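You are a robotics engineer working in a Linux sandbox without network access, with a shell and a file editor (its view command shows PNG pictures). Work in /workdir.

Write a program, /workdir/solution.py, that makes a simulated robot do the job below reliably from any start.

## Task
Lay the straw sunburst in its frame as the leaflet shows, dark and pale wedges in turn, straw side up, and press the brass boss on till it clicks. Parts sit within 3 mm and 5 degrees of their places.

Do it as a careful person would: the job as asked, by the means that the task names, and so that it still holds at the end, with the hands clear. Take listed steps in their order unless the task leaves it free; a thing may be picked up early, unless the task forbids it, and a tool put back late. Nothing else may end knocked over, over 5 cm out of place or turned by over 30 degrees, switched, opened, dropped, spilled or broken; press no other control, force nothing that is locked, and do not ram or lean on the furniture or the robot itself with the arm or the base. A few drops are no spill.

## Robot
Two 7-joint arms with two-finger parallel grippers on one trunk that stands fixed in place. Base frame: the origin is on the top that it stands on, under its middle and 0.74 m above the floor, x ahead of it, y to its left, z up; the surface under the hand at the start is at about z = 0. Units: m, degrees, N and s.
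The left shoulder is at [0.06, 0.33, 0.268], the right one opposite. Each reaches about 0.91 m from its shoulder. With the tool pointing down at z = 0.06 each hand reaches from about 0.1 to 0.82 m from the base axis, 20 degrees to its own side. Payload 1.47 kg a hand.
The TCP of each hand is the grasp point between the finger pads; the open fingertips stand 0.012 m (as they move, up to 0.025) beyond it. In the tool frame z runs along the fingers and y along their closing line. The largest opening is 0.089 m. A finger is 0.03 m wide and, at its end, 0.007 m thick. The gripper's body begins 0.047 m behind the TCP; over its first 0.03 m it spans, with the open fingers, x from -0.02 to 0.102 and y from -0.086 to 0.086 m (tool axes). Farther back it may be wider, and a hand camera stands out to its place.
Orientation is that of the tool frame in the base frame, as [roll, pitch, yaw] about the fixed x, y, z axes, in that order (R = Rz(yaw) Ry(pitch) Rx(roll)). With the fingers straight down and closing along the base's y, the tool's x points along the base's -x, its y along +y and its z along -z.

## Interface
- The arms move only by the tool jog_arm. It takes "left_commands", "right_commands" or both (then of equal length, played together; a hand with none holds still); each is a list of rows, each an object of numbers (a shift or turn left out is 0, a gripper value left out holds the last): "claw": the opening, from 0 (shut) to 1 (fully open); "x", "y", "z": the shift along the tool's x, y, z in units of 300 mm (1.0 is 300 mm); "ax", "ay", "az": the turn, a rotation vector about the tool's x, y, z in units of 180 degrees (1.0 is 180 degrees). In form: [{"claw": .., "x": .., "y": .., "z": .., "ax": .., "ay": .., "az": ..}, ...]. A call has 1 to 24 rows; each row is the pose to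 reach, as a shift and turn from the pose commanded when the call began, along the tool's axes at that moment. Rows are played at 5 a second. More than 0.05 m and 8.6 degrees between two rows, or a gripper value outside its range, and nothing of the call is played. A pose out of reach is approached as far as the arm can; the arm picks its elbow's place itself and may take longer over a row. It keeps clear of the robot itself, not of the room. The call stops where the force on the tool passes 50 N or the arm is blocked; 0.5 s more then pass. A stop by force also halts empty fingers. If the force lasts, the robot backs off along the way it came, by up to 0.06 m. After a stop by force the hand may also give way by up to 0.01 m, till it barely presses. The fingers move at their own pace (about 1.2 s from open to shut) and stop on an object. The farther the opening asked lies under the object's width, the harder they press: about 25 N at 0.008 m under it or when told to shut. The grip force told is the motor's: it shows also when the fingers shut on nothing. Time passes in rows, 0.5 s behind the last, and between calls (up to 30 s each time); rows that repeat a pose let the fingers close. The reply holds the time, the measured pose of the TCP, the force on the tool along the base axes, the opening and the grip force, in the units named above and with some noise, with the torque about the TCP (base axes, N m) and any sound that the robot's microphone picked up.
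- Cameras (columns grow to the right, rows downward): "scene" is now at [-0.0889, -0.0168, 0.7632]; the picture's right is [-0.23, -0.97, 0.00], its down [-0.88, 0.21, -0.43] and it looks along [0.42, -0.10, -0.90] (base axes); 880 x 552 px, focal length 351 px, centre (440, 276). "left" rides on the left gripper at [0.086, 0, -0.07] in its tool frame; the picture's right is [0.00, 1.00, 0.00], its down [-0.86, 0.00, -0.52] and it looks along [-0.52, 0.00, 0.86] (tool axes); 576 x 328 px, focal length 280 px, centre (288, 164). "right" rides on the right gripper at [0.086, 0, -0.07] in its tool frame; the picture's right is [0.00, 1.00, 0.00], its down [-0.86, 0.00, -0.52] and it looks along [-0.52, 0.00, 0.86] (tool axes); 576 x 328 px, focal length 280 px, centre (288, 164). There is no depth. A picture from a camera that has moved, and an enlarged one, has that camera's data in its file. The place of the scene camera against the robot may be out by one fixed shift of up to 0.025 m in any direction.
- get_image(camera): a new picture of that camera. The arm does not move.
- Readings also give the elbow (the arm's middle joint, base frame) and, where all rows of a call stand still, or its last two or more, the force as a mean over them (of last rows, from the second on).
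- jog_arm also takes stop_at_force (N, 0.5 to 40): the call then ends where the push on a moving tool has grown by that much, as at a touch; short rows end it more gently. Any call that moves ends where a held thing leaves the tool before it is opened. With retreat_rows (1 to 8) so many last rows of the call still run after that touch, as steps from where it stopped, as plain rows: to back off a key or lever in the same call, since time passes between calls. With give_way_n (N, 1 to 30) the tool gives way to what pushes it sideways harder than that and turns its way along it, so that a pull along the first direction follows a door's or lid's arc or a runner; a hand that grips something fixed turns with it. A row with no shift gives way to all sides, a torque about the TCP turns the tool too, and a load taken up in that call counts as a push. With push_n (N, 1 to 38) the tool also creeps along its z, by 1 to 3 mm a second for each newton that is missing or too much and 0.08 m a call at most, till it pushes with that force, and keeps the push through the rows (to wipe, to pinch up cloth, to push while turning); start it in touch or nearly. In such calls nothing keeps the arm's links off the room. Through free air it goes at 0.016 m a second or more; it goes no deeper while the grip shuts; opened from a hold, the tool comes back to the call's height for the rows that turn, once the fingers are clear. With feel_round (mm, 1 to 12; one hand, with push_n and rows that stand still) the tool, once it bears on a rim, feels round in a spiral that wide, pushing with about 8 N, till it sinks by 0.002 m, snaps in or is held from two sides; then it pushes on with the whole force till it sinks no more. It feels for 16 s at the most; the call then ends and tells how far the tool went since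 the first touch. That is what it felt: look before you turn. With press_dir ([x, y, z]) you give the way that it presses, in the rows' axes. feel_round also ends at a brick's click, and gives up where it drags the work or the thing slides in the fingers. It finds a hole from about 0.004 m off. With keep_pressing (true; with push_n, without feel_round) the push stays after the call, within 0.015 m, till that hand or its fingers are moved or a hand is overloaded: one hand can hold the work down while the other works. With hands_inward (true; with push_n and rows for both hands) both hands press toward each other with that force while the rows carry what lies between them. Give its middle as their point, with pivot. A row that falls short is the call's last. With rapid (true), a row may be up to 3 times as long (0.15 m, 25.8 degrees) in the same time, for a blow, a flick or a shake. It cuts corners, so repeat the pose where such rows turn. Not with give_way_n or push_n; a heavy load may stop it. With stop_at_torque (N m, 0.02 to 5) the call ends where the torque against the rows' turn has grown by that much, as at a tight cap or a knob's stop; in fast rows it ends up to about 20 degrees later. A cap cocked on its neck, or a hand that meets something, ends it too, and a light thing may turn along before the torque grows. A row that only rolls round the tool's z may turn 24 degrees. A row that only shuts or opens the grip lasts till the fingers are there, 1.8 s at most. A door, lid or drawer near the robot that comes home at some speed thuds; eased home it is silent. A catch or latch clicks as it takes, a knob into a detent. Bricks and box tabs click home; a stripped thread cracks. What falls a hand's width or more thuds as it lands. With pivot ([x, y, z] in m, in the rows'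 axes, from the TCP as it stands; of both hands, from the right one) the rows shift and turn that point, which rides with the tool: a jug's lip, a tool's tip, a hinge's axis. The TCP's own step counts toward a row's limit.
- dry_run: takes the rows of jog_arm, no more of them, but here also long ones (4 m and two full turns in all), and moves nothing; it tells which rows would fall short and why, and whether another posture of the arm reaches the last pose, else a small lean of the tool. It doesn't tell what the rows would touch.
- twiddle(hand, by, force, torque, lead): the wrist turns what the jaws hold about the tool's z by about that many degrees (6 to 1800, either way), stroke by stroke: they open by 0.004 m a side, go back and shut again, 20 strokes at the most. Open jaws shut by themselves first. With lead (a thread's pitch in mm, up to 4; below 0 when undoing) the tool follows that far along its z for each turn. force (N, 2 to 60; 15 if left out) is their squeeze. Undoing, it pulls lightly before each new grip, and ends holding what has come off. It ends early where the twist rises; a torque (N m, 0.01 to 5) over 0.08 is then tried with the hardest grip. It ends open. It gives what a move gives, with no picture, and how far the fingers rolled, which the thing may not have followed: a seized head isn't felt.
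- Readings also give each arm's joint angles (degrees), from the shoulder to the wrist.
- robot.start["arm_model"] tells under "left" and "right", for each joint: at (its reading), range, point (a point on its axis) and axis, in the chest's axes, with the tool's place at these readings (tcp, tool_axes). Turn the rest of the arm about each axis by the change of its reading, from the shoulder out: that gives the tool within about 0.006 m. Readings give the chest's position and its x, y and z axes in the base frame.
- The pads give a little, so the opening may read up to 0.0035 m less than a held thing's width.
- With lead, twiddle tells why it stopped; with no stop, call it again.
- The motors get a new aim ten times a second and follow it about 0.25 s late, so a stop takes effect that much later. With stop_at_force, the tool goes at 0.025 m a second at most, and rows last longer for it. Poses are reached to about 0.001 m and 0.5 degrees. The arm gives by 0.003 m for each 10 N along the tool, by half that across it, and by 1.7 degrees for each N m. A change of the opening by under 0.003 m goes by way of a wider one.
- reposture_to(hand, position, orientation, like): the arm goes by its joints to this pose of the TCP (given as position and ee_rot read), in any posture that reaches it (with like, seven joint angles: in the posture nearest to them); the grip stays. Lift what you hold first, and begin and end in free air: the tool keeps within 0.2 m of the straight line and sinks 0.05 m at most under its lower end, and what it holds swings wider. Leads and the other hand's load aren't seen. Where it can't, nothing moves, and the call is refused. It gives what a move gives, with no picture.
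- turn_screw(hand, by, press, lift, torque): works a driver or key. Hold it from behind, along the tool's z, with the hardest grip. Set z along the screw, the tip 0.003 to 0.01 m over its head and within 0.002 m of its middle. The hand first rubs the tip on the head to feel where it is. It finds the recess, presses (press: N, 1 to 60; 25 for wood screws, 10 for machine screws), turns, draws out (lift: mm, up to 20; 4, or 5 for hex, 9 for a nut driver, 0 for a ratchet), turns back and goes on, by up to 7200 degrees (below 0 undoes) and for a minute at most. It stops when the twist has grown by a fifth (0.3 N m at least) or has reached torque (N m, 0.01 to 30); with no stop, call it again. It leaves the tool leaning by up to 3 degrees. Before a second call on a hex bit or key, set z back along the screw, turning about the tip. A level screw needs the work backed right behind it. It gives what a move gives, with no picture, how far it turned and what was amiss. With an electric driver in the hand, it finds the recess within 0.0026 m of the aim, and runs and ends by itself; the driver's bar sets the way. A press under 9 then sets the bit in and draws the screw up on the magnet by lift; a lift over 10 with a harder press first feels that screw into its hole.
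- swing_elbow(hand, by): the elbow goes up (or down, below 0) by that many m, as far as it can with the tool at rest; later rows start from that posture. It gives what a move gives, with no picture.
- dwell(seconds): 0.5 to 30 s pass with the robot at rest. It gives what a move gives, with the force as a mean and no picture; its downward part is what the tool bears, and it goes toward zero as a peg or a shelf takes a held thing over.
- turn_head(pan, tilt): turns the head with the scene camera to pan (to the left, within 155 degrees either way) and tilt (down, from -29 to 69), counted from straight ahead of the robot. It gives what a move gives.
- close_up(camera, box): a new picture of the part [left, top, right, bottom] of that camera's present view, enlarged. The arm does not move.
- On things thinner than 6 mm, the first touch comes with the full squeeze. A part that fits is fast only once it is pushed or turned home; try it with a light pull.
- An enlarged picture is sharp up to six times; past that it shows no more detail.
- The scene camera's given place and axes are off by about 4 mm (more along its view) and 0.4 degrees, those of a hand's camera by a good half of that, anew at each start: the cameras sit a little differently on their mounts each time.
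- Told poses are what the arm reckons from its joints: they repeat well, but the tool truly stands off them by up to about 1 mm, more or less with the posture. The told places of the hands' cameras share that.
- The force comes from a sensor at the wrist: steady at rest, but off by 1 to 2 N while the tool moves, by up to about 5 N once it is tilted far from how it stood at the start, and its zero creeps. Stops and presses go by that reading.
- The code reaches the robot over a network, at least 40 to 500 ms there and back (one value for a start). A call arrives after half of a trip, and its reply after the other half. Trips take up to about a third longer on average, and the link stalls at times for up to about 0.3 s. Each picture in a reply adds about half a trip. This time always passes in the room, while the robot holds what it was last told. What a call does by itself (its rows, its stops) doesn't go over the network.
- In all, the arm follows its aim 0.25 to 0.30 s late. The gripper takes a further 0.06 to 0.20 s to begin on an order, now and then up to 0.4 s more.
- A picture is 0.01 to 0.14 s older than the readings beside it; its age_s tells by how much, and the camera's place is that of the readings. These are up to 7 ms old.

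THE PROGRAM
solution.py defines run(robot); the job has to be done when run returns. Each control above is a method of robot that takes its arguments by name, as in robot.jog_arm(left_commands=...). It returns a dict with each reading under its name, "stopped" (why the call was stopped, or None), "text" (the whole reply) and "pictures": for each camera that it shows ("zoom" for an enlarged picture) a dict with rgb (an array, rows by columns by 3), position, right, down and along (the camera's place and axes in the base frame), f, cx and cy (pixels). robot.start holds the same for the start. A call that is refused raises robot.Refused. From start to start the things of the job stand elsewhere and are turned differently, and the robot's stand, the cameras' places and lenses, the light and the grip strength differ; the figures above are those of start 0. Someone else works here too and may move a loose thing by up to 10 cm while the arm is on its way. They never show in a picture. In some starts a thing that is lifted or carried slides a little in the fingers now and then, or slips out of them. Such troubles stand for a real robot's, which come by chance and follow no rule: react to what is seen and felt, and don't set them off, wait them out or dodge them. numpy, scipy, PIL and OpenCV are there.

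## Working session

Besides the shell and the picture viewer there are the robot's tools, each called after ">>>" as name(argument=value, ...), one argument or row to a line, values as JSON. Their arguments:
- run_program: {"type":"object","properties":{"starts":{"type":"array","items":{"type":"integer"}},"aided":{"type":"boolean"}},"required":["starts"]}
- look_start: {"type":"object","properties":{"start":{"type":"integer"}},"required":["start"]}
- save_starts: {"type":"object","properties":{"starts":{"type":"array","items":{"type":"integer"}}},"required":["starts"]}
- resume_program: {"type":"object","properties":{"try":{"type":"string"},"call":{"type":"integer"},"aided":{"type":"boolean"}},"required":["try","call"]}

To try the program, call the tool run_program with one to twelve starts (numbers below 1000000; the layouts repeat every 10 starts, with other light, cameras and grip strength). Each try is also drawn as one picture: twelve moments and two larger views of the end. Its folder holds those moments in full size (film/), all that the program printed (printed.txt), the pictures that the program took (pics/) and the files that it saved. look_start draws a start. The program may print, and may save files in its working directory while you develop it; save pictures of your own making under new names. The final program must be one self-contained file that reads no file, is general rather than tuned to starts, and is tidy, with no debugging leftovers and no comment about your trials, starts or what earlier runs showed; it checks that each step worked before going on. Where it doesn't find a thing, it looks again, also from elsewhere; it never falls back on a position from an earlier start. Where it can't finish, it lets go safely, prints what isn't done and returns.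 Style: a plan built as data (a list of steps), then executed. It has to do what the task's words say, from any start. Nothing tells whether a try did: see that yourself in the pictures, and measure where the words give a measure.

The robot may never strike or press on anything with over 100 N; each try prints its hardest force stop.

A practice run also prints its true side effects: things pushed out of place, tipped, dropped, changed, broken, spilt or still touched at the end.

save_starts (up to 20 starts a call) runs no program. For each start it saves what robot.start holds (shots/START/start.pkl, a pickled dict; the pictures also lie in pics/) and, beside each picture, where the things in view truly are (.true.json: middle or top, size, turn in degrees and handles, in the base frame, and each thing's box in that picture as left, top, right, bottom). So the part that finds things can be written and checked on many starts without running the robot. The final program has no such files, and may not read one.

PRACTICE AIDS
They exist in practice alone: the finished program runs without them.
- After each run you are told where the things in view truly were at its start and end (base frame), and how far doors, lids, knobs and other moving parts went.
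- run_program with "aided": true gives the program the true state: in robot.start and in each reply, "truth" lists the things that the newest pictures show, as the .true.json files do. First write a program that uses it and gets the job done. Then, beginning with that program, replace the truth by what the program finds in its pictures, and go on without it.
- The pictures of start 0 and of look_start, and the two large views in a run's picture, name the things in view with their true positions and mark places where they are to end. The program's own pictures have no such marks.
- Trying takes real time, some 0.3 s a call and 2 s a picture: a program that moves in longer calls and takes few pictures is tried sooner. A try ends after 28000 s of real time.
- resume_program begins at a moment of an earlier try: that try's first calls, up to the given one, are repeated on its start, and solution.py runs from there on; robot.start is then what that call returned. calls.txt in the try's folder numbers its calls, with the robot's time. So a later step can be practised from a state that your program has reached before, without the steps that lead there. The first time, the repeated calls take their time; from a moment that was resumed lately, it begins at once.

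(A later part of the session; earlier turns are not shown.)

View /workdir/tmp/a.png

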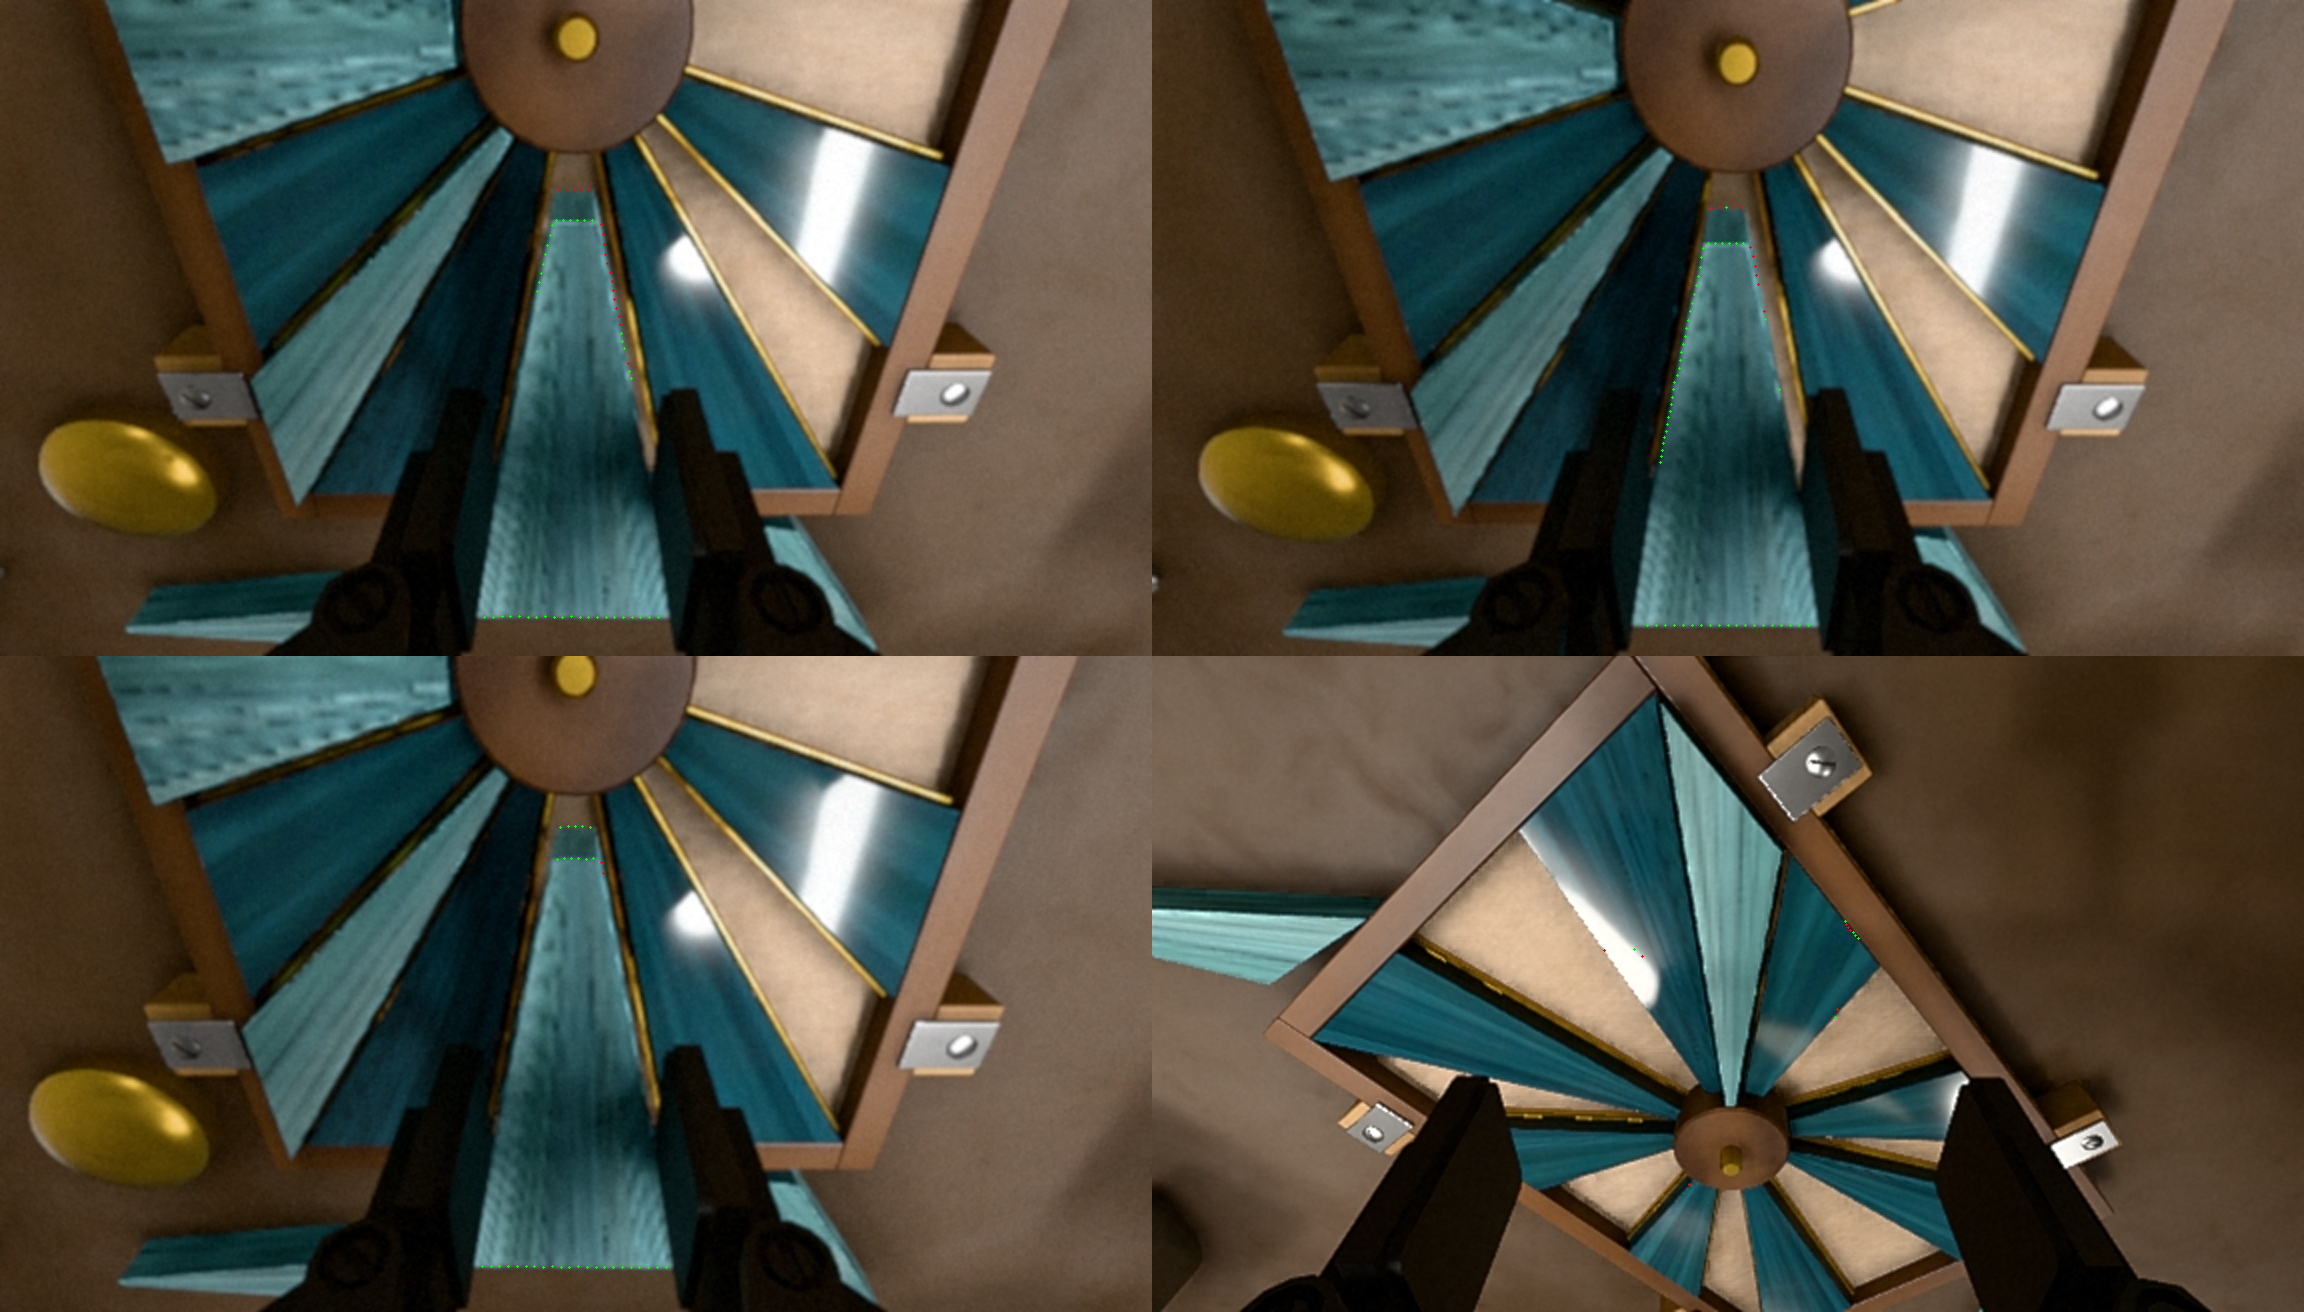

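```bash
cd /workdir; ls; wc -l src/*.py devtail.py; cat src/a_head.py src/b_geom.py
```

```text
__pycache__
ba_frame.py
ba_wedge.py
build.sh
dev.py
devtail.py
exp1.py
exp2.py
exp3.py
exp4.py
exp5.py
exp6.py
exphelp.py
kin0.py
lg.sh
lib0.py
pics
runs
shots
solution.py
src
start0
t1.py
t2.py
t3.py
t4.py
t5.py
t6.py
t7.py
t8.py
tmp
tools.py
   19 src/a_head.py
  244 src/b_geom.py
  224 src/c_vision.py
  198 src/d_find.py
  214 src/e_arm.py
   82 src/f_grip.py
  621 src/g_job.py
   23 devtail.py
 1625 total
"""Lay the straw sunburst in its frame and press the brass boss on.

The job is a list of steps (PLAN, at the end of this file) in the leaflet's order. Each part is
found in the pictures, measured again in the fingers against its cell, set down by touch and
checked afterwards. Lengths are in metres and angles in degrees unless a name says otherwise.
"""
from collections import Counter
from contextlib import suppress
from dataclasses import dataclass
from functools import cache
from itertools import product

import cv2
import numpy as np
from scipy.ndimage import map_coordinates
from scipy.optimize import least_squares
from scipy.spatial import ConvexHull
from scipy.spatial.transform import Rotation


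# ---------------------------------------------------------------------------------------------
# Poses (4 x 4 matrices)
# ---------------------------------------------------------------------------------------------

def pose(x=0.0, y=0.0, z=0.0, yaw=0.0):
    """A level pose."""
    c, s = np.cos(np.radians(yaw)), np.sin(np.radians(yaw))
    return np.array([[c, -s, 0, x], [s, c, 0, y], [0, 0, 1, z], [0, 0, 0, 1.0]])


def motion(step):
    """The pose made of a shift step[:3] and a rotation vector step[3:]."""
    result = np.eye(4)
    result[:3, :3] = Rotation.from_rotvec(step[3:], degrees=True).as_matrix()
    result[:3, 3] = step[:3]
    return result


def step_between(a, b):
    """The shift and rotation vector, along a's axes, that lead from pose a to pose b."""
    delta = inverse(a) @ b
    return np.r_[delta[:3, 3], Rotation.from_matrix(delta[:3, :3]).as_rotvec(degrees=True)]


def inverse(place):
    return np.linalg.inv(place)


def carried(place, points):
    """Points given in a pose's axes, in the outer axes."""
    return np.asarray(points) @ place[:3, :3].T + place[:3, 3]


def yaw_of(place):
    return np.degrees(np.arctan2(place[1, 0], place[0, 0]))


def tilt_of(place):
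    return np.degrees(np.arccos(min(1.0, abs(place[2, 2]))))


def apart(a, b):
    """The level distance between two poses."""
    return np.linalg.norm(a[:2, 3] - b[:2, 3])


def wrapped(angle):
    return (angle + 180.0) % 360.0 - 180.0


def unit(vectors):
    vectors = np.asarray(vectors, float)
    return vectors / np.maximum(np.linalg.norm(vectors, axis=-1, keepdims=True), 1e-12)


# ---------------------------------------------------------------------------------------------
# The kit: convex solids with the rough colours of their faces
# ---------------------------------------------------------------------------------------------

UNKNOWN = (np.nan,) * 3
TABLE_COLOUR = (100, 76, 56)


class Solid:
    """A convex body: its corners, face planes, face colours and sharp edges."""

    def __init__(self, corners, top=UNKNOWN, side=UNKNOWN, sharp=20.0):
        self.corners = np.asarray(corners, float)
        hull = ConvexHull(self.corners)
        _, first = np.unique(np.round(hull.equations, 5) + 0.0, axis=0, return_index=True)
        self.planes = hull.equations[first]
        self.colours = np.where(self.planes[:, 2:3] > 0.5, top, side).astype(float)
        edges = {}
        for face, neighbours in enumerate(hull.neighbors):
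            for k, other in enumerate(neighbours):
                normals = hull.equations[[face, other], :3]
                if normals[0] @ normals[1] < np.cos(np.radians(sharp)):
                    edges[tuple(sorted(np.delete(hull.simplices[face], k)))] = True
        self.edges = self.corners[np.array(list(edges))]

    def entry(self, eye, rays):
        """Where rays from an eye (in the solid's axes) enter it: distance and face colour."""
        slopes = rays @ self.planes[:, :3].T
        slopes[np.abs(slopes) < 1e-9] = 1e-9
        reach = -(self.planes[:, :3] @ eye + self.planes[:, 3]) / slopes
        front = np.where(slopes < 0, reach, -np.inf)
        enter, leave = front.max(1), np.where(slopes > 0, reach, np.inf).min(1)
        return np.where((enter < leave) & (enter > 0), enter, np.inf), self.colours[front.argmax(1)]

    def gaps(self, place, points):
        """About how far each of some points lies outside the solid when it has a pose."""
        normals = self.planes[:, :3] @ place[:3, :3].T
        return ((points - place[:3, 3]) @ normals.T + self.planes[:, 3]).max(-1)


def prism(outline, low, high, *colours):
    return Solid([(x, y, z) for z in (low, high) for x, y in outline], *colours)


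def rectangle(x0, x1, y0, y1):
    return np.array([(x0, y0), (x1, y0), (x1, y1), (x0, y1)])


def circle(radius, count=24):
    angles = np.arange(count) * 2 * np.pi / count
    return radius * np.c_[np.cos(angles), np.sin(angles)]


def dotted(outline, spacing):
    """Points all round an outline."""
    sides = np.roll(outline, -1, axis=0) - outline
    counts = np.ceil(np.linalg.norm(sides, axis=1) / spacing).astype(int)
    return np.vstack([corner + np.outer(np.arange(count) / count, side)
                      for corner, side, count in zip(outline, sides, counts)])


def stacked(points, *heights):
    """Copies of level points at some heights."""
    return np.vstack([np.c_[points, np.full(len(points), z)] for z in heights])


def whole(solids, place=np.eye(4)):
    """A scene, a list of (solid, pose), in which all solids share one pose."""
    return [(solid, place) for solid in solids]


def moved(scene, place):
    return [(solid, place @ local) for solid, local in scene]


def room_for(points, scene):
    """How far a set of points (or each of several sets) stays off a scene."""
    return np.min([solid.gaps(place, points).min(-1) for solid, place in scene], axis=0)


# The frame's axes: origin on the table under the hub, x across the frame and away from the robot.
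HALF_X, HALF_Y, RIM_WIDTH = 0.085, 0.130, 0.012
FLOOR, RIB_TOP, RIM_TOP, HUB_TOP, PIN_TOP = 0.009, 0.0128, 0.018, 0.028, 0.036
HUB_RADIUS = 0.0213
BOSS_RADIUS, BOSS_WALL, BOSS_HEIGHT = 0.027, 0.010, 0.017

# The ribs part the long sides into five and the short sides into three. Cell k lies between ribs
# k and k + 1, counted to the left from the middle of the far side; even cells take pale wedges.
RIB_ENDS = np.array([(HALF_X, HALF_Y * k / 5) for k in (-1, 1, 3, 5)]
                    + [(HALF_X / 3, HALF_Y), (-HALF_X / 3, HALF_Y)]
                    + [(-HALF_X, HALF_Y * k / 5) for k in (5, 3)])
RIB_ENDS = np.vstack([RIB_ENDS, -RIB_ENDS])


def frame_solids():
    wood, wall, brass = (118, 70, 42), (62, 35, 18), (125, 90, 15)
    out_x, out_y = HALF_X + RIM_WIDTH, HALF_Y + RIM_WIDTH
    solids = [prism(rectangle(-HALF_X, HALF_X, -HALF_Y, HALF_Y), 0, FLOOR, (225, 190, 150), wall),
              prism(circle(HUB_RADIUS), FLOOR, HUB_TOP, wood, wall),
              prism(circle(0.004, 8), HUB_TOP, PIN_TOP)]
    for s in (1, -1):
        solids += [prism(s * rectangle(HALF_X, out_x, -out_y, out_y), 0, RIM_TOP, wood, wall),
                   prism(s * rectangle(-HALF_X, HALF_X, HALF_Y, out_y), 0, RIM_TOP, wood, wall)]
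        solids += [prism(s * rectangle(0.090, 0.122, y - 0.014, y + 0.014), 0, 0.023)
                   for y in (-0.088, 0.088)]
    section = [(-0.001, FLOOR), (0.001, FLOOR), (-0.001, FLOOR + 0.002), (0.001, FLOOR + 0.002),
               (0.0, FLOOR + 0.0035)]
    for end in RIB_ENDS:
        along = unit(end)
        across = np.array([-along[1], along[0]])
        solids.append(Solid([(*(point + across * y), z) for point in (along * HUB_RADIUS, end)
                             for y, z in section], brass, brass))
    return solids


class Shape:
    """The wedge of one cell. Its origin is under its centre of mass, x toward its wide end."""

    RIB_GAP, RIM_GAP, TIP_RADIUS = 0.0015, 0.0006, 0.0225

    def __init__(self, cell):
        first, second = RIB_ENDS[cell], RIB_ENDS[(cell + 1) % 16]
        right, left, rim = unit(first), unit(second), unit(second - first)
        middle = unit(right + left)
        outward = np.array([rim[1], -rim[0]])
        lines = [((right[1], -right[0]), -self.RIB_GAP), (outward, outward @ first - self.RIM_GAP),
                 ((-left[1], left[0]), -self.RIB_GAP), (-middle, -self.TIP_RADIUS)]
        corners = np.array([np.linalg.solve([lines[k - 1][0], lines[k][0]],
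                                            [lines[k - 1][1], lines[k][1]]) for k in range(4)])
        moments = cv2.moments(corners.astype(np.float32) * 1000)
        centre = np.array([moments["m10"], moments["m01"]]) / moments["m00"] / 1000
        self.seat = pose(*centre, FLOOR, np.degrees(np.arctan2(middle[1], middle[0])))
        self.outline = carried(inverse(self.seat), np.c_[corners, np.zeros(4)])[:, :2]
        self.taper = 2 * np.tan(np.arccos(right @ middle))
        self.pale = cell % 2 == 0
        self.height = 0.018 if self.pale else 0.010
        self.finger_height = 0.0115 if self.pale else 0.0045
        colours = ((125, 195, 190), (35, 95, 95)) if self.pale else ((12, 72, 86), (6, 25, 30))
        self.solid = prism(self.outline, 0, self.height, *colours)
        self.name = f"{'pale' if self.pale else 'dark'} wedge {cell}"

    def sides_at(self, x):
        """The y of the right and of the left side at some x."""
        return [np.interp(x, *self.outline[list(ends)].T) for ends in ((0, 1), (3, 2))]


class Boss:
    """The brass boss: a short cylinder under a low dome."""

    name, outline, height, finger_height = "brass boss", circle(BOSS_RADIUS), BOSS_WALL, 0.0025
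    solid = Solid([(x, y, z) for radius, z in ((BOSS_RADIUS, 0), (BOSS_RADIUS, BOSS_WALL), (0.020, 0.0135),
                                               (0.008, BOSS_HEIGHT)) for x, y in circle(radius, 36)],
                  (170, 125, 10), (150, 105, 5))


BOSS = Boss()
FRAME_SOLIDS = frame_solids()
SHAPES = [Shape(cell) for cell in range(8)]

# The leaflet leans back from its front edge, whose middle is its origin; the wall is behind it.
LEAFLET_HALF = 0.21
LEAFLET = Solid([(x, y, z) for x, z in ((0, 0), (0.147, 0.265), (0.193, 0)) for y in (-LEAFLET_HALF, LEAFLET_HALF)],
                side=(195, 190, 175))
WALL = prism(rectangle(0.21, 0.5, -1.5, 1.5), 0, 1.0)


def shape_for(cell):
    """Opposite cells take wedges of the same shape."""
    return SHAPES[cell % 8]


def seat_of(cell):
    """The pose, in the frame's axes, of the wedge that lies in a cell."""
    return pose(yaw=180.0 * (cell // 8)) @ shape_for(cell).seat


def tip_length(opening):
    """How far the fingertips stand beyond the TCP: the fingers swing on parallel links."""
    return np.sqrt(0.055 ** 2 - (0.0355 - (0.089 - opening) / 2) ** 2) - 0.030


def finger_solids(opening):
    """Both fingers with a little margin, in the tool's axes."""
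    tip, inner = tip_length(opening), opening / 2 - 0.001
    levels = [(tip + 0.001, 0.0165, 0.010), (tip - 0.020, 0.0175, 0.017), (tip - 0.065, 0.020, 0.032)]
    return [Solid([(x, s * y, z) for z, half, thick in levels for x in (-half, half)
                   for y in (inner, inner + thick)]) for s in (1, -1)]
```

```bash
cd /workdir; cat src/c_vision.py src/d_find.py
```

```text
# ---------------------------------------------------------------------------------------------
# Pictures, and fitting solids to the edges in them
# ---------------------------------------------------------------------------------------------

def linear(colours):
    return (colours / 255) ** 2.2


def sampled(image, pixels):
    where = [pixels[..., 1] - 0.5, pixels[..., 0] - 0.5]
    return np.stack([map_coordinates(image[:, :, c], where, order=1, mode="nearest") for c in range(3)], -1)


class Picture:
    """A picture with its camera. `fingers` are the (solid, pose) pairs that ride in front of it."""

    def __init__(self, data, mount=np.eye(4), tool=None, opening=None):
        self.rgb = np.asarray(data["rgb"])[:, :, :3].astype(np.float32)
        self.smooth = cv2.GaussianBlur(self.rgb, (0, 0), 0.7)
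        self.light = cv2.GaussianBlur(linear(self.rgb), (0, 0), 0.7)
        self.focal, self.centre = float(data["f"]), np.array([data["cx"], data["cy"]], float)
        self.size = np.array(self.rgb.shape[1::-1])
        self.told = np.eye(4)
        axes = np.array([data["right"], data["down"], data["along"]], float).T
        self.told[:3, :3] = Rotation.from_matrix(axes).as_matrix()
        self.told[:3, 3] = data["position"]
        self.camera = self.told @ mount
        self.tool = tool
        self.fingers = [] if tool is None else [(solid, tool) for solid in finger_solids(opening)]

    @property
    def eye(self):
        return self.camera[:3, 3]

    def project(self, points, camera=None):
        camera = self.camera if camera is None else camera
        local = (np.asarray(points) - camera[:3, 3]) @ camera[:3, :3]
        return self.centre + self.focal * local[..., :2] / np.maximum(local[..., 2:], 1e-3)

    def rays(self, pixels):
        flat = (np.asarray(pixels, float) - self.centre) / self.focal
        return unit(np.concatenate([flat, np.ones_like(flat[..., :1])], -1) @ self.camera[:3, :3].T)

    def on_level(self, pixels, z):
        """The points at height z that some pixels show."""
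        rays = self.rays(pixels)
        return self.eye + rays * (z - self.eye[2]) / np.minimum(rays[..., 2:], -1e-3)

    def inside(self, pixels, margin=0.0):
        return np.all((pixels >= margin) & (pixels <= self.size - margin), axis=-1)

    def expected(self, scene, pixels):
        """The distance and rough colour of what a scene, the fingers and the table show at pixels."""
        rays = self.rays(pixels)
        depth = -self.eye[2] / np.minimum(rays[:, 2], -1e-6)
        colour = np.tile(np.array(TABLE_COLOUR, float), (len(rays), 1))
        for solid, place in scene + self.fingers:
            box = self.project(carried(place, solid.corners))
            near = np.flatnonzero(np.all((pixels >= box.min(0) - 1) & (pixels <= box.max(0) + 1), 1))
            if len(near):
                distance, faces = solid.entry(carried(inverse(place), self.eye), rays[near] @ place[:3, :3])
                closer = distance < depth[near]
                depth[near[closer]], colour[near[closer]] = distance[closer], faces[closer]
        return depth, colour

    def silhouette(self, solid, place):
        """The outline, in pixels, of a solid at a pose."""
        return cv2.convexHull(self.project(carried(place, solid.corners)).astype(np.float32))[:, 0]

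    def cover(self, scene, grow=0):
        """A mask of the pixels that a scene's solids cover."""
        mask = np.zeros(self.rgb.shape[:2], np.uint8)
        for solid, place in scene:
            fill(mask, self.silhouette(solid, place))
        return grown(mask, grow)


def fill(mask, outline):
    cv2.fillConvexPoly(mask, np.round(np.clip(outline - 0.5, -8000, 8000) * 16).astype(np.int32), 1, shift=4)
    return mask


def grown(mask, pixels):
    kernel = cv2.getStructuringElement(cv2.MORPH_ELLIPSE, (2 * pixels + 1,) * 2)
    return cv2.dilate(mask.astype(np.uint8), kernel) > 0


@dataclass
class Matches:
    """Points on a model's edges, and where one picture shows those edges."""
    picture: Picture
    points: np.ndarray
    normals: np.ndarray
    pixels: np.ndarray
    sought: int

    def errors(self, shift=np.eye(4), camera=None):
        shown = self.picture.project(carried(shift, self.points), camera)
        return ((shown - self.pixels) * self.normals).sum(1)


# Colour weights that tell straw and brass from wood whatever the shading: one set for colours as
# they are stored, one for linear light.
TEAL, TEAL_LIGHT = unit((-2.0, 1.0, 1.0)), unit((-0.55, 0.3, 0.7))
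YELLOW, YELLOW_LIGHT = unit((0.0, 0.78, -1.0)), unit((0.0, 0.58, -1.0))


def edge_points(picture, model):
    """Points along a model's edges that fall in a picture, and the edges' normals there."""
    edges = np.vstack([carried(place, solid.edges) for solid, place in model])
    spans = edges[:, 1] - edges[:, 0]
    spacing = 4.0 * np.linalg.norm(edges.mean(1) - picture.eye, axis=1) / picture.focal
    counts = np.ceil(np.linalg.norm(spans, axis=1) / spacing).astype(int)
    shares = np.concatenate([(np.arange(count) + 0.5) / count for count in counts])
    points = np.repeat(edges[:, 0], counts, axis=0) + np.repeat(spans, counts, axis=0) * shares[:, None]
    pixels = picture.project(points)
    tangents = picture.project(points + np.repeat(spans / counts[:, None], counts, axis=0)) - pixels
    keep = picture.inside(pixels, 4.0) & (np.linalg.norm(tangents, axis=1) > 1.5)
    return points[keep], unit(tangents[keep, ::-1] * (1, -1))


def match_edges(picture, model, rest, reach):
    """Look, within `reach` pixels, for each edge of a model that should show a clear contrast."""
    points, normals = edge_points(picture, model)
    pixels = picture.project(points)
    beside = np.vstack([pixels + normals * offset for offset in (-0.3, 0.3, -1.6, 1.6)])
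    depth, colour = picture.expected(model + rest, beside)
    depth, colour = depth.reshape(4, -1), colour.reshape(4, -1, 3)
    visible = np.abs(depth[:2] - np.linalg.norm(points - picture.eye, axis=1)).min(0) < 0.0015
    teal, brass = colour @ TEAL, colour @ YELLOW > 30
    by_teal = ((teal[2] * teal[3] < 0) & (teal[2:].max(0) > 25)
               & ((teal[:2] * teal[2:] > 0) | (np.abs(teal[:2]) < 25)).all(0))
    by_yellow = (brass[2] != brass[3]) & (brass[:2] == brass[2:]).all(0)
    by_colour = ((np.linalg.norm(colour[3] - colour[2], axis=1) > 70)
                 & (np.linalg.norm(colour[:2] - colour[2:], axis=2).max(0) < 65) & ~brass.any(0))
    keep = visible & np.isfinite(colour).all((0, 2)) & (by_teal | by_yellow | by_colour)
    points, normals, pixels, (before, behind) = points[keep], normals[keep], pixels[keep], colour[2:, keep]
    by_teal, by_tint = by_teal[keep, None], (by_teal | by_yellow)[keep, None]

    steps = np.arange(-reach - 1.5, reach + 1.51, 0.5)
    line = pixels[:, None] + normals[:, None] * steps[:, None]
    along = normals[:, None, ::-1] * (1.5, -1.5)

    def slopes(image, contrast, tint):
        profile = sum(sampled(image, line + along * k) for k in (-1, 0, 1)) / 3
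        slope = profile[:, 2:] - profile[:, :-2]
        contrast = np.where(by_tint, (contrast * tint).sum(1, keepdims=True) * tint, contrast)
        return slope, np.einsum("ijk,ik->ij", slope, unit(contrast)), np.linalg.norm(contrast, axis=1)

    slope, rise, contrast = slopes(picture.smooth, behind - before, np.where(by_teal, TEAL, YELLOW))
    rise *= np.clip(rise / np.maximum(np.linalg.norm(slope, axis=2), 1e-6) + by_tint, 0, 1)
    peak = (rise[:, 2:-2] >= rise[:, 1:-3]) & (rise[:, 2:-2] > rise[:, 3:-1])
    merit = peak * rise[:, 2:-2] * (1 - 0.6 * (steps[3:-3] / reach) ** 2)
    found = merit.max(1, initial=0) > 0.045 * contrast

    # The lens blurs light, so only in linear light does the steepest slope lie on the edge itself.
    _, rise, _ = slopes(picture.light, linear(behind) - linear(before), np.where(by_teal, TEAL_LIGHT, YELLOW_LIGHT))
    rows, near = np.arange(len(points)), merit.argmax(1)[:, None] + (1, 2, 3)
    best = near[rows, rise[rows[:, None], near].argmax(1)]
    low, top, high = (rise[rows, best + k] for k in (-1, 0, 1))
    offset = steps[best + 1] + np.clip(0.25 * (low - high) / np.minimum(low - 2 * top + high, -1e-9), -0.5, 0.5)
    return Matches(picture, points[found], normals[found], (pixels + normals * offset[:, None])[found], len(points))


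@dataclass
class Fit:
    """A fitted pose; `support` is the share of the sought edge points that lie within a pixel."""
    place: np.ndarray
    support: float
    count: int


LEVEL = (0.02, 0.02, 1e-6, 1e-3, 1e-3, 20.0)


def tempered(errors, scale):
    """Errors, with those far beyond `scale` counting for little."""
    return np.sign(errors) * scale * np.sqrt(np.log1p((errors / scale) ** 2))


def fit_pose(pictures, body, guess, rest=(), spread=LEVEL, reaches=(8, 5, 3, 2)):
    """Move a body, a list of (solid, pose in the body's axes), till its edges lie on the pictures'.

    `spread` says how far the guess may be off along and about each of its axes.
    """
    spread, step = np.array(spread), np.zeros(6)
    for reach in reaches:
        place = guess @ motion(step * spread)
        model = moved(body, place)
        matches = [match_edges(picture, model, list(rest), reach) for picture in pictures]
        back, scale = inverse(place), max(0.4, reach / 5)

        def errors(values):
            shift = guess @ motion(values * spread) @ back
            return np.concatenate([m.errors(shift) for m in matches])

        step = least_squares(lambda v: np.r_[tempered(errors(v), scale), v], step, max_nfev=15).x
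    count = int((np.abs(errors(step)) < 1.0).sum())
    return Fit(guess @ motion(step * spread), count / max(1, sum(m.sought for m in matches)), count)


def calibrate(pictures, body, frame, mount):
    """The frame's pose and the hand camera's true place on its mount, from views all round."""
    spread = np.array(LEVEL + (0.003,) * 3 + (0.3,) * 3)
    values = np.zeros(12)
    for reach in (7, 4, 3, 2):
        step = values * spread
        place = frame @ motion(step[:6])
        for picture in pictures:
            picture.camera = picture.told @ mount @ motion(step[6:])
        model = moved(body, place)
        matches = [match_edges(picture, model, [], reach) for picture in pictures]

        def errors(trial):
            shift = frame @ motion(trial[:6] * spread[:6]) @ inverse(place)
            offset = mount @ motion(trial[6:] * spread[6:])
            return np.concatenate([m.errors(shift, m.picture.told @ offset) for m in matches])

        values = least_squares(lambda v: np.r_[tempered(errors(v), 0.7) / 10, v], values, max_nfev=15).x
    step, count = values * spread, int((np.abs(errors(values)) < 1.0).sum())
    fit = Fit(frame @ motion(step[:6]), count / max(1, sum(m.sought for m in matches)), count)
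    return fit, mount @ motion(step[6:])


# ---------------------------------------------------------------------------------------------
# Finding the parts, the frame and the leaflet
# ---------------------------------------------------------------------------------------------

def straw_mask(picture):
    r, g, b = picture.smooth.transpose(2, 0, 1)
    return (g - r > 0.14 * g + 4) & (b - r > 0.10 * b + 4) & (b < 1.55 * g)


def brass_mask(picture):
    r, g, b = picture.smooth.transpose(2, 0, 1)
    yellow = (g - b > 0.62 * g + 4) & (g > 0.60 * r) & (g < 1.1 * r)
    rib = int(0.0018 * picture.focal / picture.eye[2])
    return grown(~grown(~yellow, rib), rib)


def mask_for(picture, shape):
    return brass_mask(picture) if shape is BOSS else straw_mask(picture)


def wood_mask(picture):
    r, g, b = picture.smooth.transpose(2, 0, 1)
    return (r > 1.12 * b + 2) & (r > 1.05 * g)


def glare_mask(picture):
    r, g, b = picture.smooth.transpose(2, 0, 1)
    return (np.minimum(r, b) > 150) & (r < 1.12 * b)


@dataclass(eq=False)
class Sighting:
    """A loose part. `doubt` is about how far its outline may be from the true one."""
    shape: object
    place: np.ndarray
    doubt: float

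    @property
    def scene(self):
        return [(self.shape.solid, self.place)]

    def overlaps(self, other):
        outline = carried(self.place, stacked(dotted(self.shape.outline, 0.005), 0.005))
        return apart(self.place, other.place) < 0.02 or room_for(outline, other.scene) < -0.003


class OutlineMatcher:
    """Lays outlines of level parts over a colour mask."""

    CAP, HIDDEN = 0.004, 0.002

    def __init__(self, picture, mask, hidden):
        self.picture, self.mask, self.hidden = picture, mask, hidden
        border = grown(mask, 1) & ~mask & ~hidden
        distance = cv2.distanceTransform((~border).astype(np.uint8), cv2.DIST_L2, cv2.DIST_MASK_PRECISE)
        self.distance = np.where(mask, 0.5 - distance, 0.5 + distance)

    def misfits(self, shape, level, trials):
        """The misfit of a shape at each trial (x, y, yaw), and the share of its outline that is hidden."""
        corners = shape.outline[:, 0] + 1j * shape.outline[:, 1]
        sides = np.roll(corners, -1) - corners
        counts = np.ceil(np.abs(sides) / 0.008).astype(int)
        points = np.concatenate([c + s * (np.arange(n) + 0.5) / n for c, s, n in zip(corners, sides, counts)])
        turn = np.exp(1j * np.radians(trials[:, 2:]))
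        points = points * turn + trials[:, :1] + 1j * trials[:, 1:2]
        outward = -1j * np.repeat(sides, counts) * turn
        facing = (outward.conj() * (complex(*self.picture.eye[:2]) - points)).real > 0
        points = np.stack([points.real, points.imag, level + ~facing * shape.height], -1)
        pixels = self.picture.project(points)
        where = [pixels[..., 1] - 0.5, pixels[..., 0] - 0.5]
        size = np.linalg.norm(points[:, :1] - self.picture.eye, axis=-1) / self.picture.focal
        off = np.minimum(np.abs(map_coordinates(self.distance, where, order=1)) * size, self.CAP)
        unseen = map_coordinates(self.hidden, where, order=0, cval=True)
        return np.where(unseen, self.HIDDEN, off).mean(1), unseen.mean(1)

    def off_tone(self, shape, place):
        """From 0 to 1, how far a wedge's top is too pale or too dark for its shape."""
        pixels = self.picture.project(carried(place, stacked(dotted(0.6 * shape.outline, 0.004), shape.height)))
        colours = sampled(self.picture.smooth, pixels)[map_coordinates(self.mask, pixels.T[::-1] - 0.5, order=0)]
        if shape is BOSS or not len(colours):
            return 0.0
        paleness = np.median(colours[:, 0] / colours[:, 1]) - 0.5
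        return np.clip(-10 * paleness if shape.pale else 10 * paleness, 0.0, 1.0)

    def best(self, shape, level, spots):
        """The best fit of a shape with its middle at or near one of some spots."""
        yaws = [0.0] if shape is BOSS else np.arange(0.0, 360.0, 8.0)
        trials = np.array([(x, y, yaw) for x, y in spots for yaw in yaws])
        trials = trials[np.argsort(self.misfits(shape, level, trials)[0])[:6]]
        moves = np.array(list(product((0, -1, 1), repeat=3))) * (0.003, 0.003, 3.0)
        for size in (1.0, 1.0, 1.0, 0.5, 0.5, 0.25, 0.25):
            around = trials[:, None] + moves * size
            misfit = self.misfits(shape, level, around.reshape(-1, 3))[0].reshape(len(trials), -1)
            trials = around[np.arange(len(trials)), misfit.argmin(1)]
        misfit, hidden = self.misfits(shape, level, trials)
        x, y, yaw = trials[misfit.argmin()]
        place = pose(x, y, level, yaw)
        pixel = np.linalg.norm(self.picture.eye - place[:3, 3]) / self.picture.focal
        sighting = Sighting(shape, place, misfit.min() + 0.4 * pixel + 0.001 * self.off_tone(shape, place))
        return sighting, hidden[misfit.argmin()]


def find_parts(picture, shapes, ignore, levels_at):
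    """The parts of some shapes (wedges, or the boss) in a picture, but for what `ignore` covers.

    levels_at(point) gives the heights at which a part may lie there.
    """
    covered = picture.cover(ignore + picture.fingers, 2)
    mask = mask_for(picture, shapes[0]) & ~covered
    glare = grown(glare_mask(picture), 2) & ~mask
    matcher, wood = OutlineMatcher(picture, mask, covered | glare), wood_mask(picture)
    found, left = [], mask.copy()
    joined = mask | (glare & grown(mask, int(0.008 * picture.focal / picture.eye[2])))
    count, labels = cv2.connectedComponents(joined.astype(np.uint8))
    for label in np.flatnonzero(np.bincount(labels[mask], minlength=count) >= 12):
        blob = labels == label
        ring = grown(blob, 5) & ~grown(blob, 2) & ~matcher.hidden
        if (ring & wood).sum() <= 0.5 * ring.sum():
            continue
        for _ in range(3):
            points = picture.on_level(np.argwhere(blob & left)[:, ::-1] + 0.5, 0.007)
            area = (np.linalg.norm(points - picture.eye, axis=1) ** 2).sum() / picture.focal ** 2
            if not 0.0004 < area < 0.014 or len(points) < 12:
                break
            middle = points.mean(0)
            spots = np.vstack([np.unique(np.round(points[:, :2] / 0.008), axis=0) * 0.008, middle[:2]])
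            spots = spots[np.argsort(np.linalg.norm(spots - middle[:2], axis=1))[:25 if area < 0.005 else 200]]
            fits = [matcher.best(shape, level, spots) for shape in shapes for level in levels_at(middle)]
            if not fits:
                break
            best, hidden = min(fits, key=lambda fit: fit[0].doubt)
            inside = picture.cover(best.scene) & ~matcher.hidden
            if (inside & left).sum() <= 0.6 * inside.sum():
                break
            left &= ~grown(inside, 2)
            if best.doubt < 0.0037:
                found.append(Sighting(best.shape, best.place, best.doubt + 0.004 * hidden))
    return found


def is_gone(picture, part, ignore):
    """Whether a picture shows bare wood where a part lay."""
    if not picture.inside(picture.project(carried(part.place, part.shape.solid.corners))).all():
        return False
    outline = picture.cover(part.scene)
    bare = wood_mask(picture) & ~mask_for(picture, part.shape) & ~picture.cover(ignore + picture.fingers, 2)
    return (outline & bare).sum() > 0.7 * outline.sum()


MAP_STEP = 0.004
MAP_X, MAP_Y = np.meshgrid(np.arange(0.0, 0.9, MAP_STEP), np.arange(-0.8, 0.8, MAP_STEP), indexing="ij")


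def best_places(picture, level, borders, yaws):
    """The poses, best first, at which a level figure is brighter inside than outside all its borders.

    Each border is a line from one point to another, with the inside on its left.
    """
    pixels = picture.project(np.stack([MAP_X, MAP_Y, np.full_like(MAP_X, level)], -1))
    view = np.log(sampled(picture.smooth, pixels).mean(-1) + 20).astype(np.float32)
    span = np.ceil(np.abs(borders).max() * 1.5 / MAP_STEP)
    u, v = np.meshgrid(*[np.arange(-span, span + 1) * MAP_STEP] * 2, indexing="ij")
    results = []
    for yaw in yaws:
        scores = []
        for (ax, ay), (bx, by) in borders:
            line = complex(bx - ax, by - ay)
            local = ((u + 1j * v) * np.exp(-1j * np.radians(yaw)) - complex(ax, ay)) * abs(line) / line
            strip = (local.real > 0) & (local.real < abs(line)) & (np.abs(local.imag) < 0.016)
            inner, outer = strip & (local.imag > 0), strip & (local.imag <= 0)
            scores.append(cv2.filter2D(view, -1, np.float32(inner / inner.sum() - outer / outer.sum())))
        score = np.min(scores, axis=0)
        spot = np.unravel_index(score.argmax(), score.shape)
        results.append((score[spot], pose(MAP_X[spot], MAP_Y[spot], 0, yaw)))
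    return [place for _, place in sorted(results, key=lambda result: -result[0])]


def find_body(picture, solids, guesses, lift):
    """The best fit from some guesses, or None. The camera's height may be off by `lift`."""
    spread = (0.02, 0.02, lift, 1e-3, 1e-3, 10.0)
    fit = max((fit_pose([picture], whole(solids), guess, spread=spread, reaches=(10, 6, 4, 3, 2))
               for guess in guesses), key=lambda fit: fit.count)
    return fit.place if fit.support > 0.55 and fit.count > 40 else None


def find_frame(picture, lift=1e-6):
    """The empty frame, by its light floor within a dark rim."""
    corners = rectangle(-HALF_X, HALF_X, -HALF_Y, HALF_Y)
    borders = list(zip(corners, np.roll(corners, -1, axis=0)))
    return find_body(picture, FRAME_SOLIDS, best_places(picture, FLOOR, borders, range(-90, 90, 4))[:3], lift)


def find_leaflet(picture):
    """The leaflet, by its white lower margin on the dark table."""
    corners = [(0.02, LEAFLET_HALF), (0, LEAFLET_HALF), (0, 0), (0, -LEAFLET_HALF), (0.02, -LEAFLET_HALF)]
    borders = list(zip(corners, corners[1:]))
    return find_body(picture, [LEAFLET], best_places(picture, 0.0, borders, range(-42, 43, 3))[:4], 0.002)
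```

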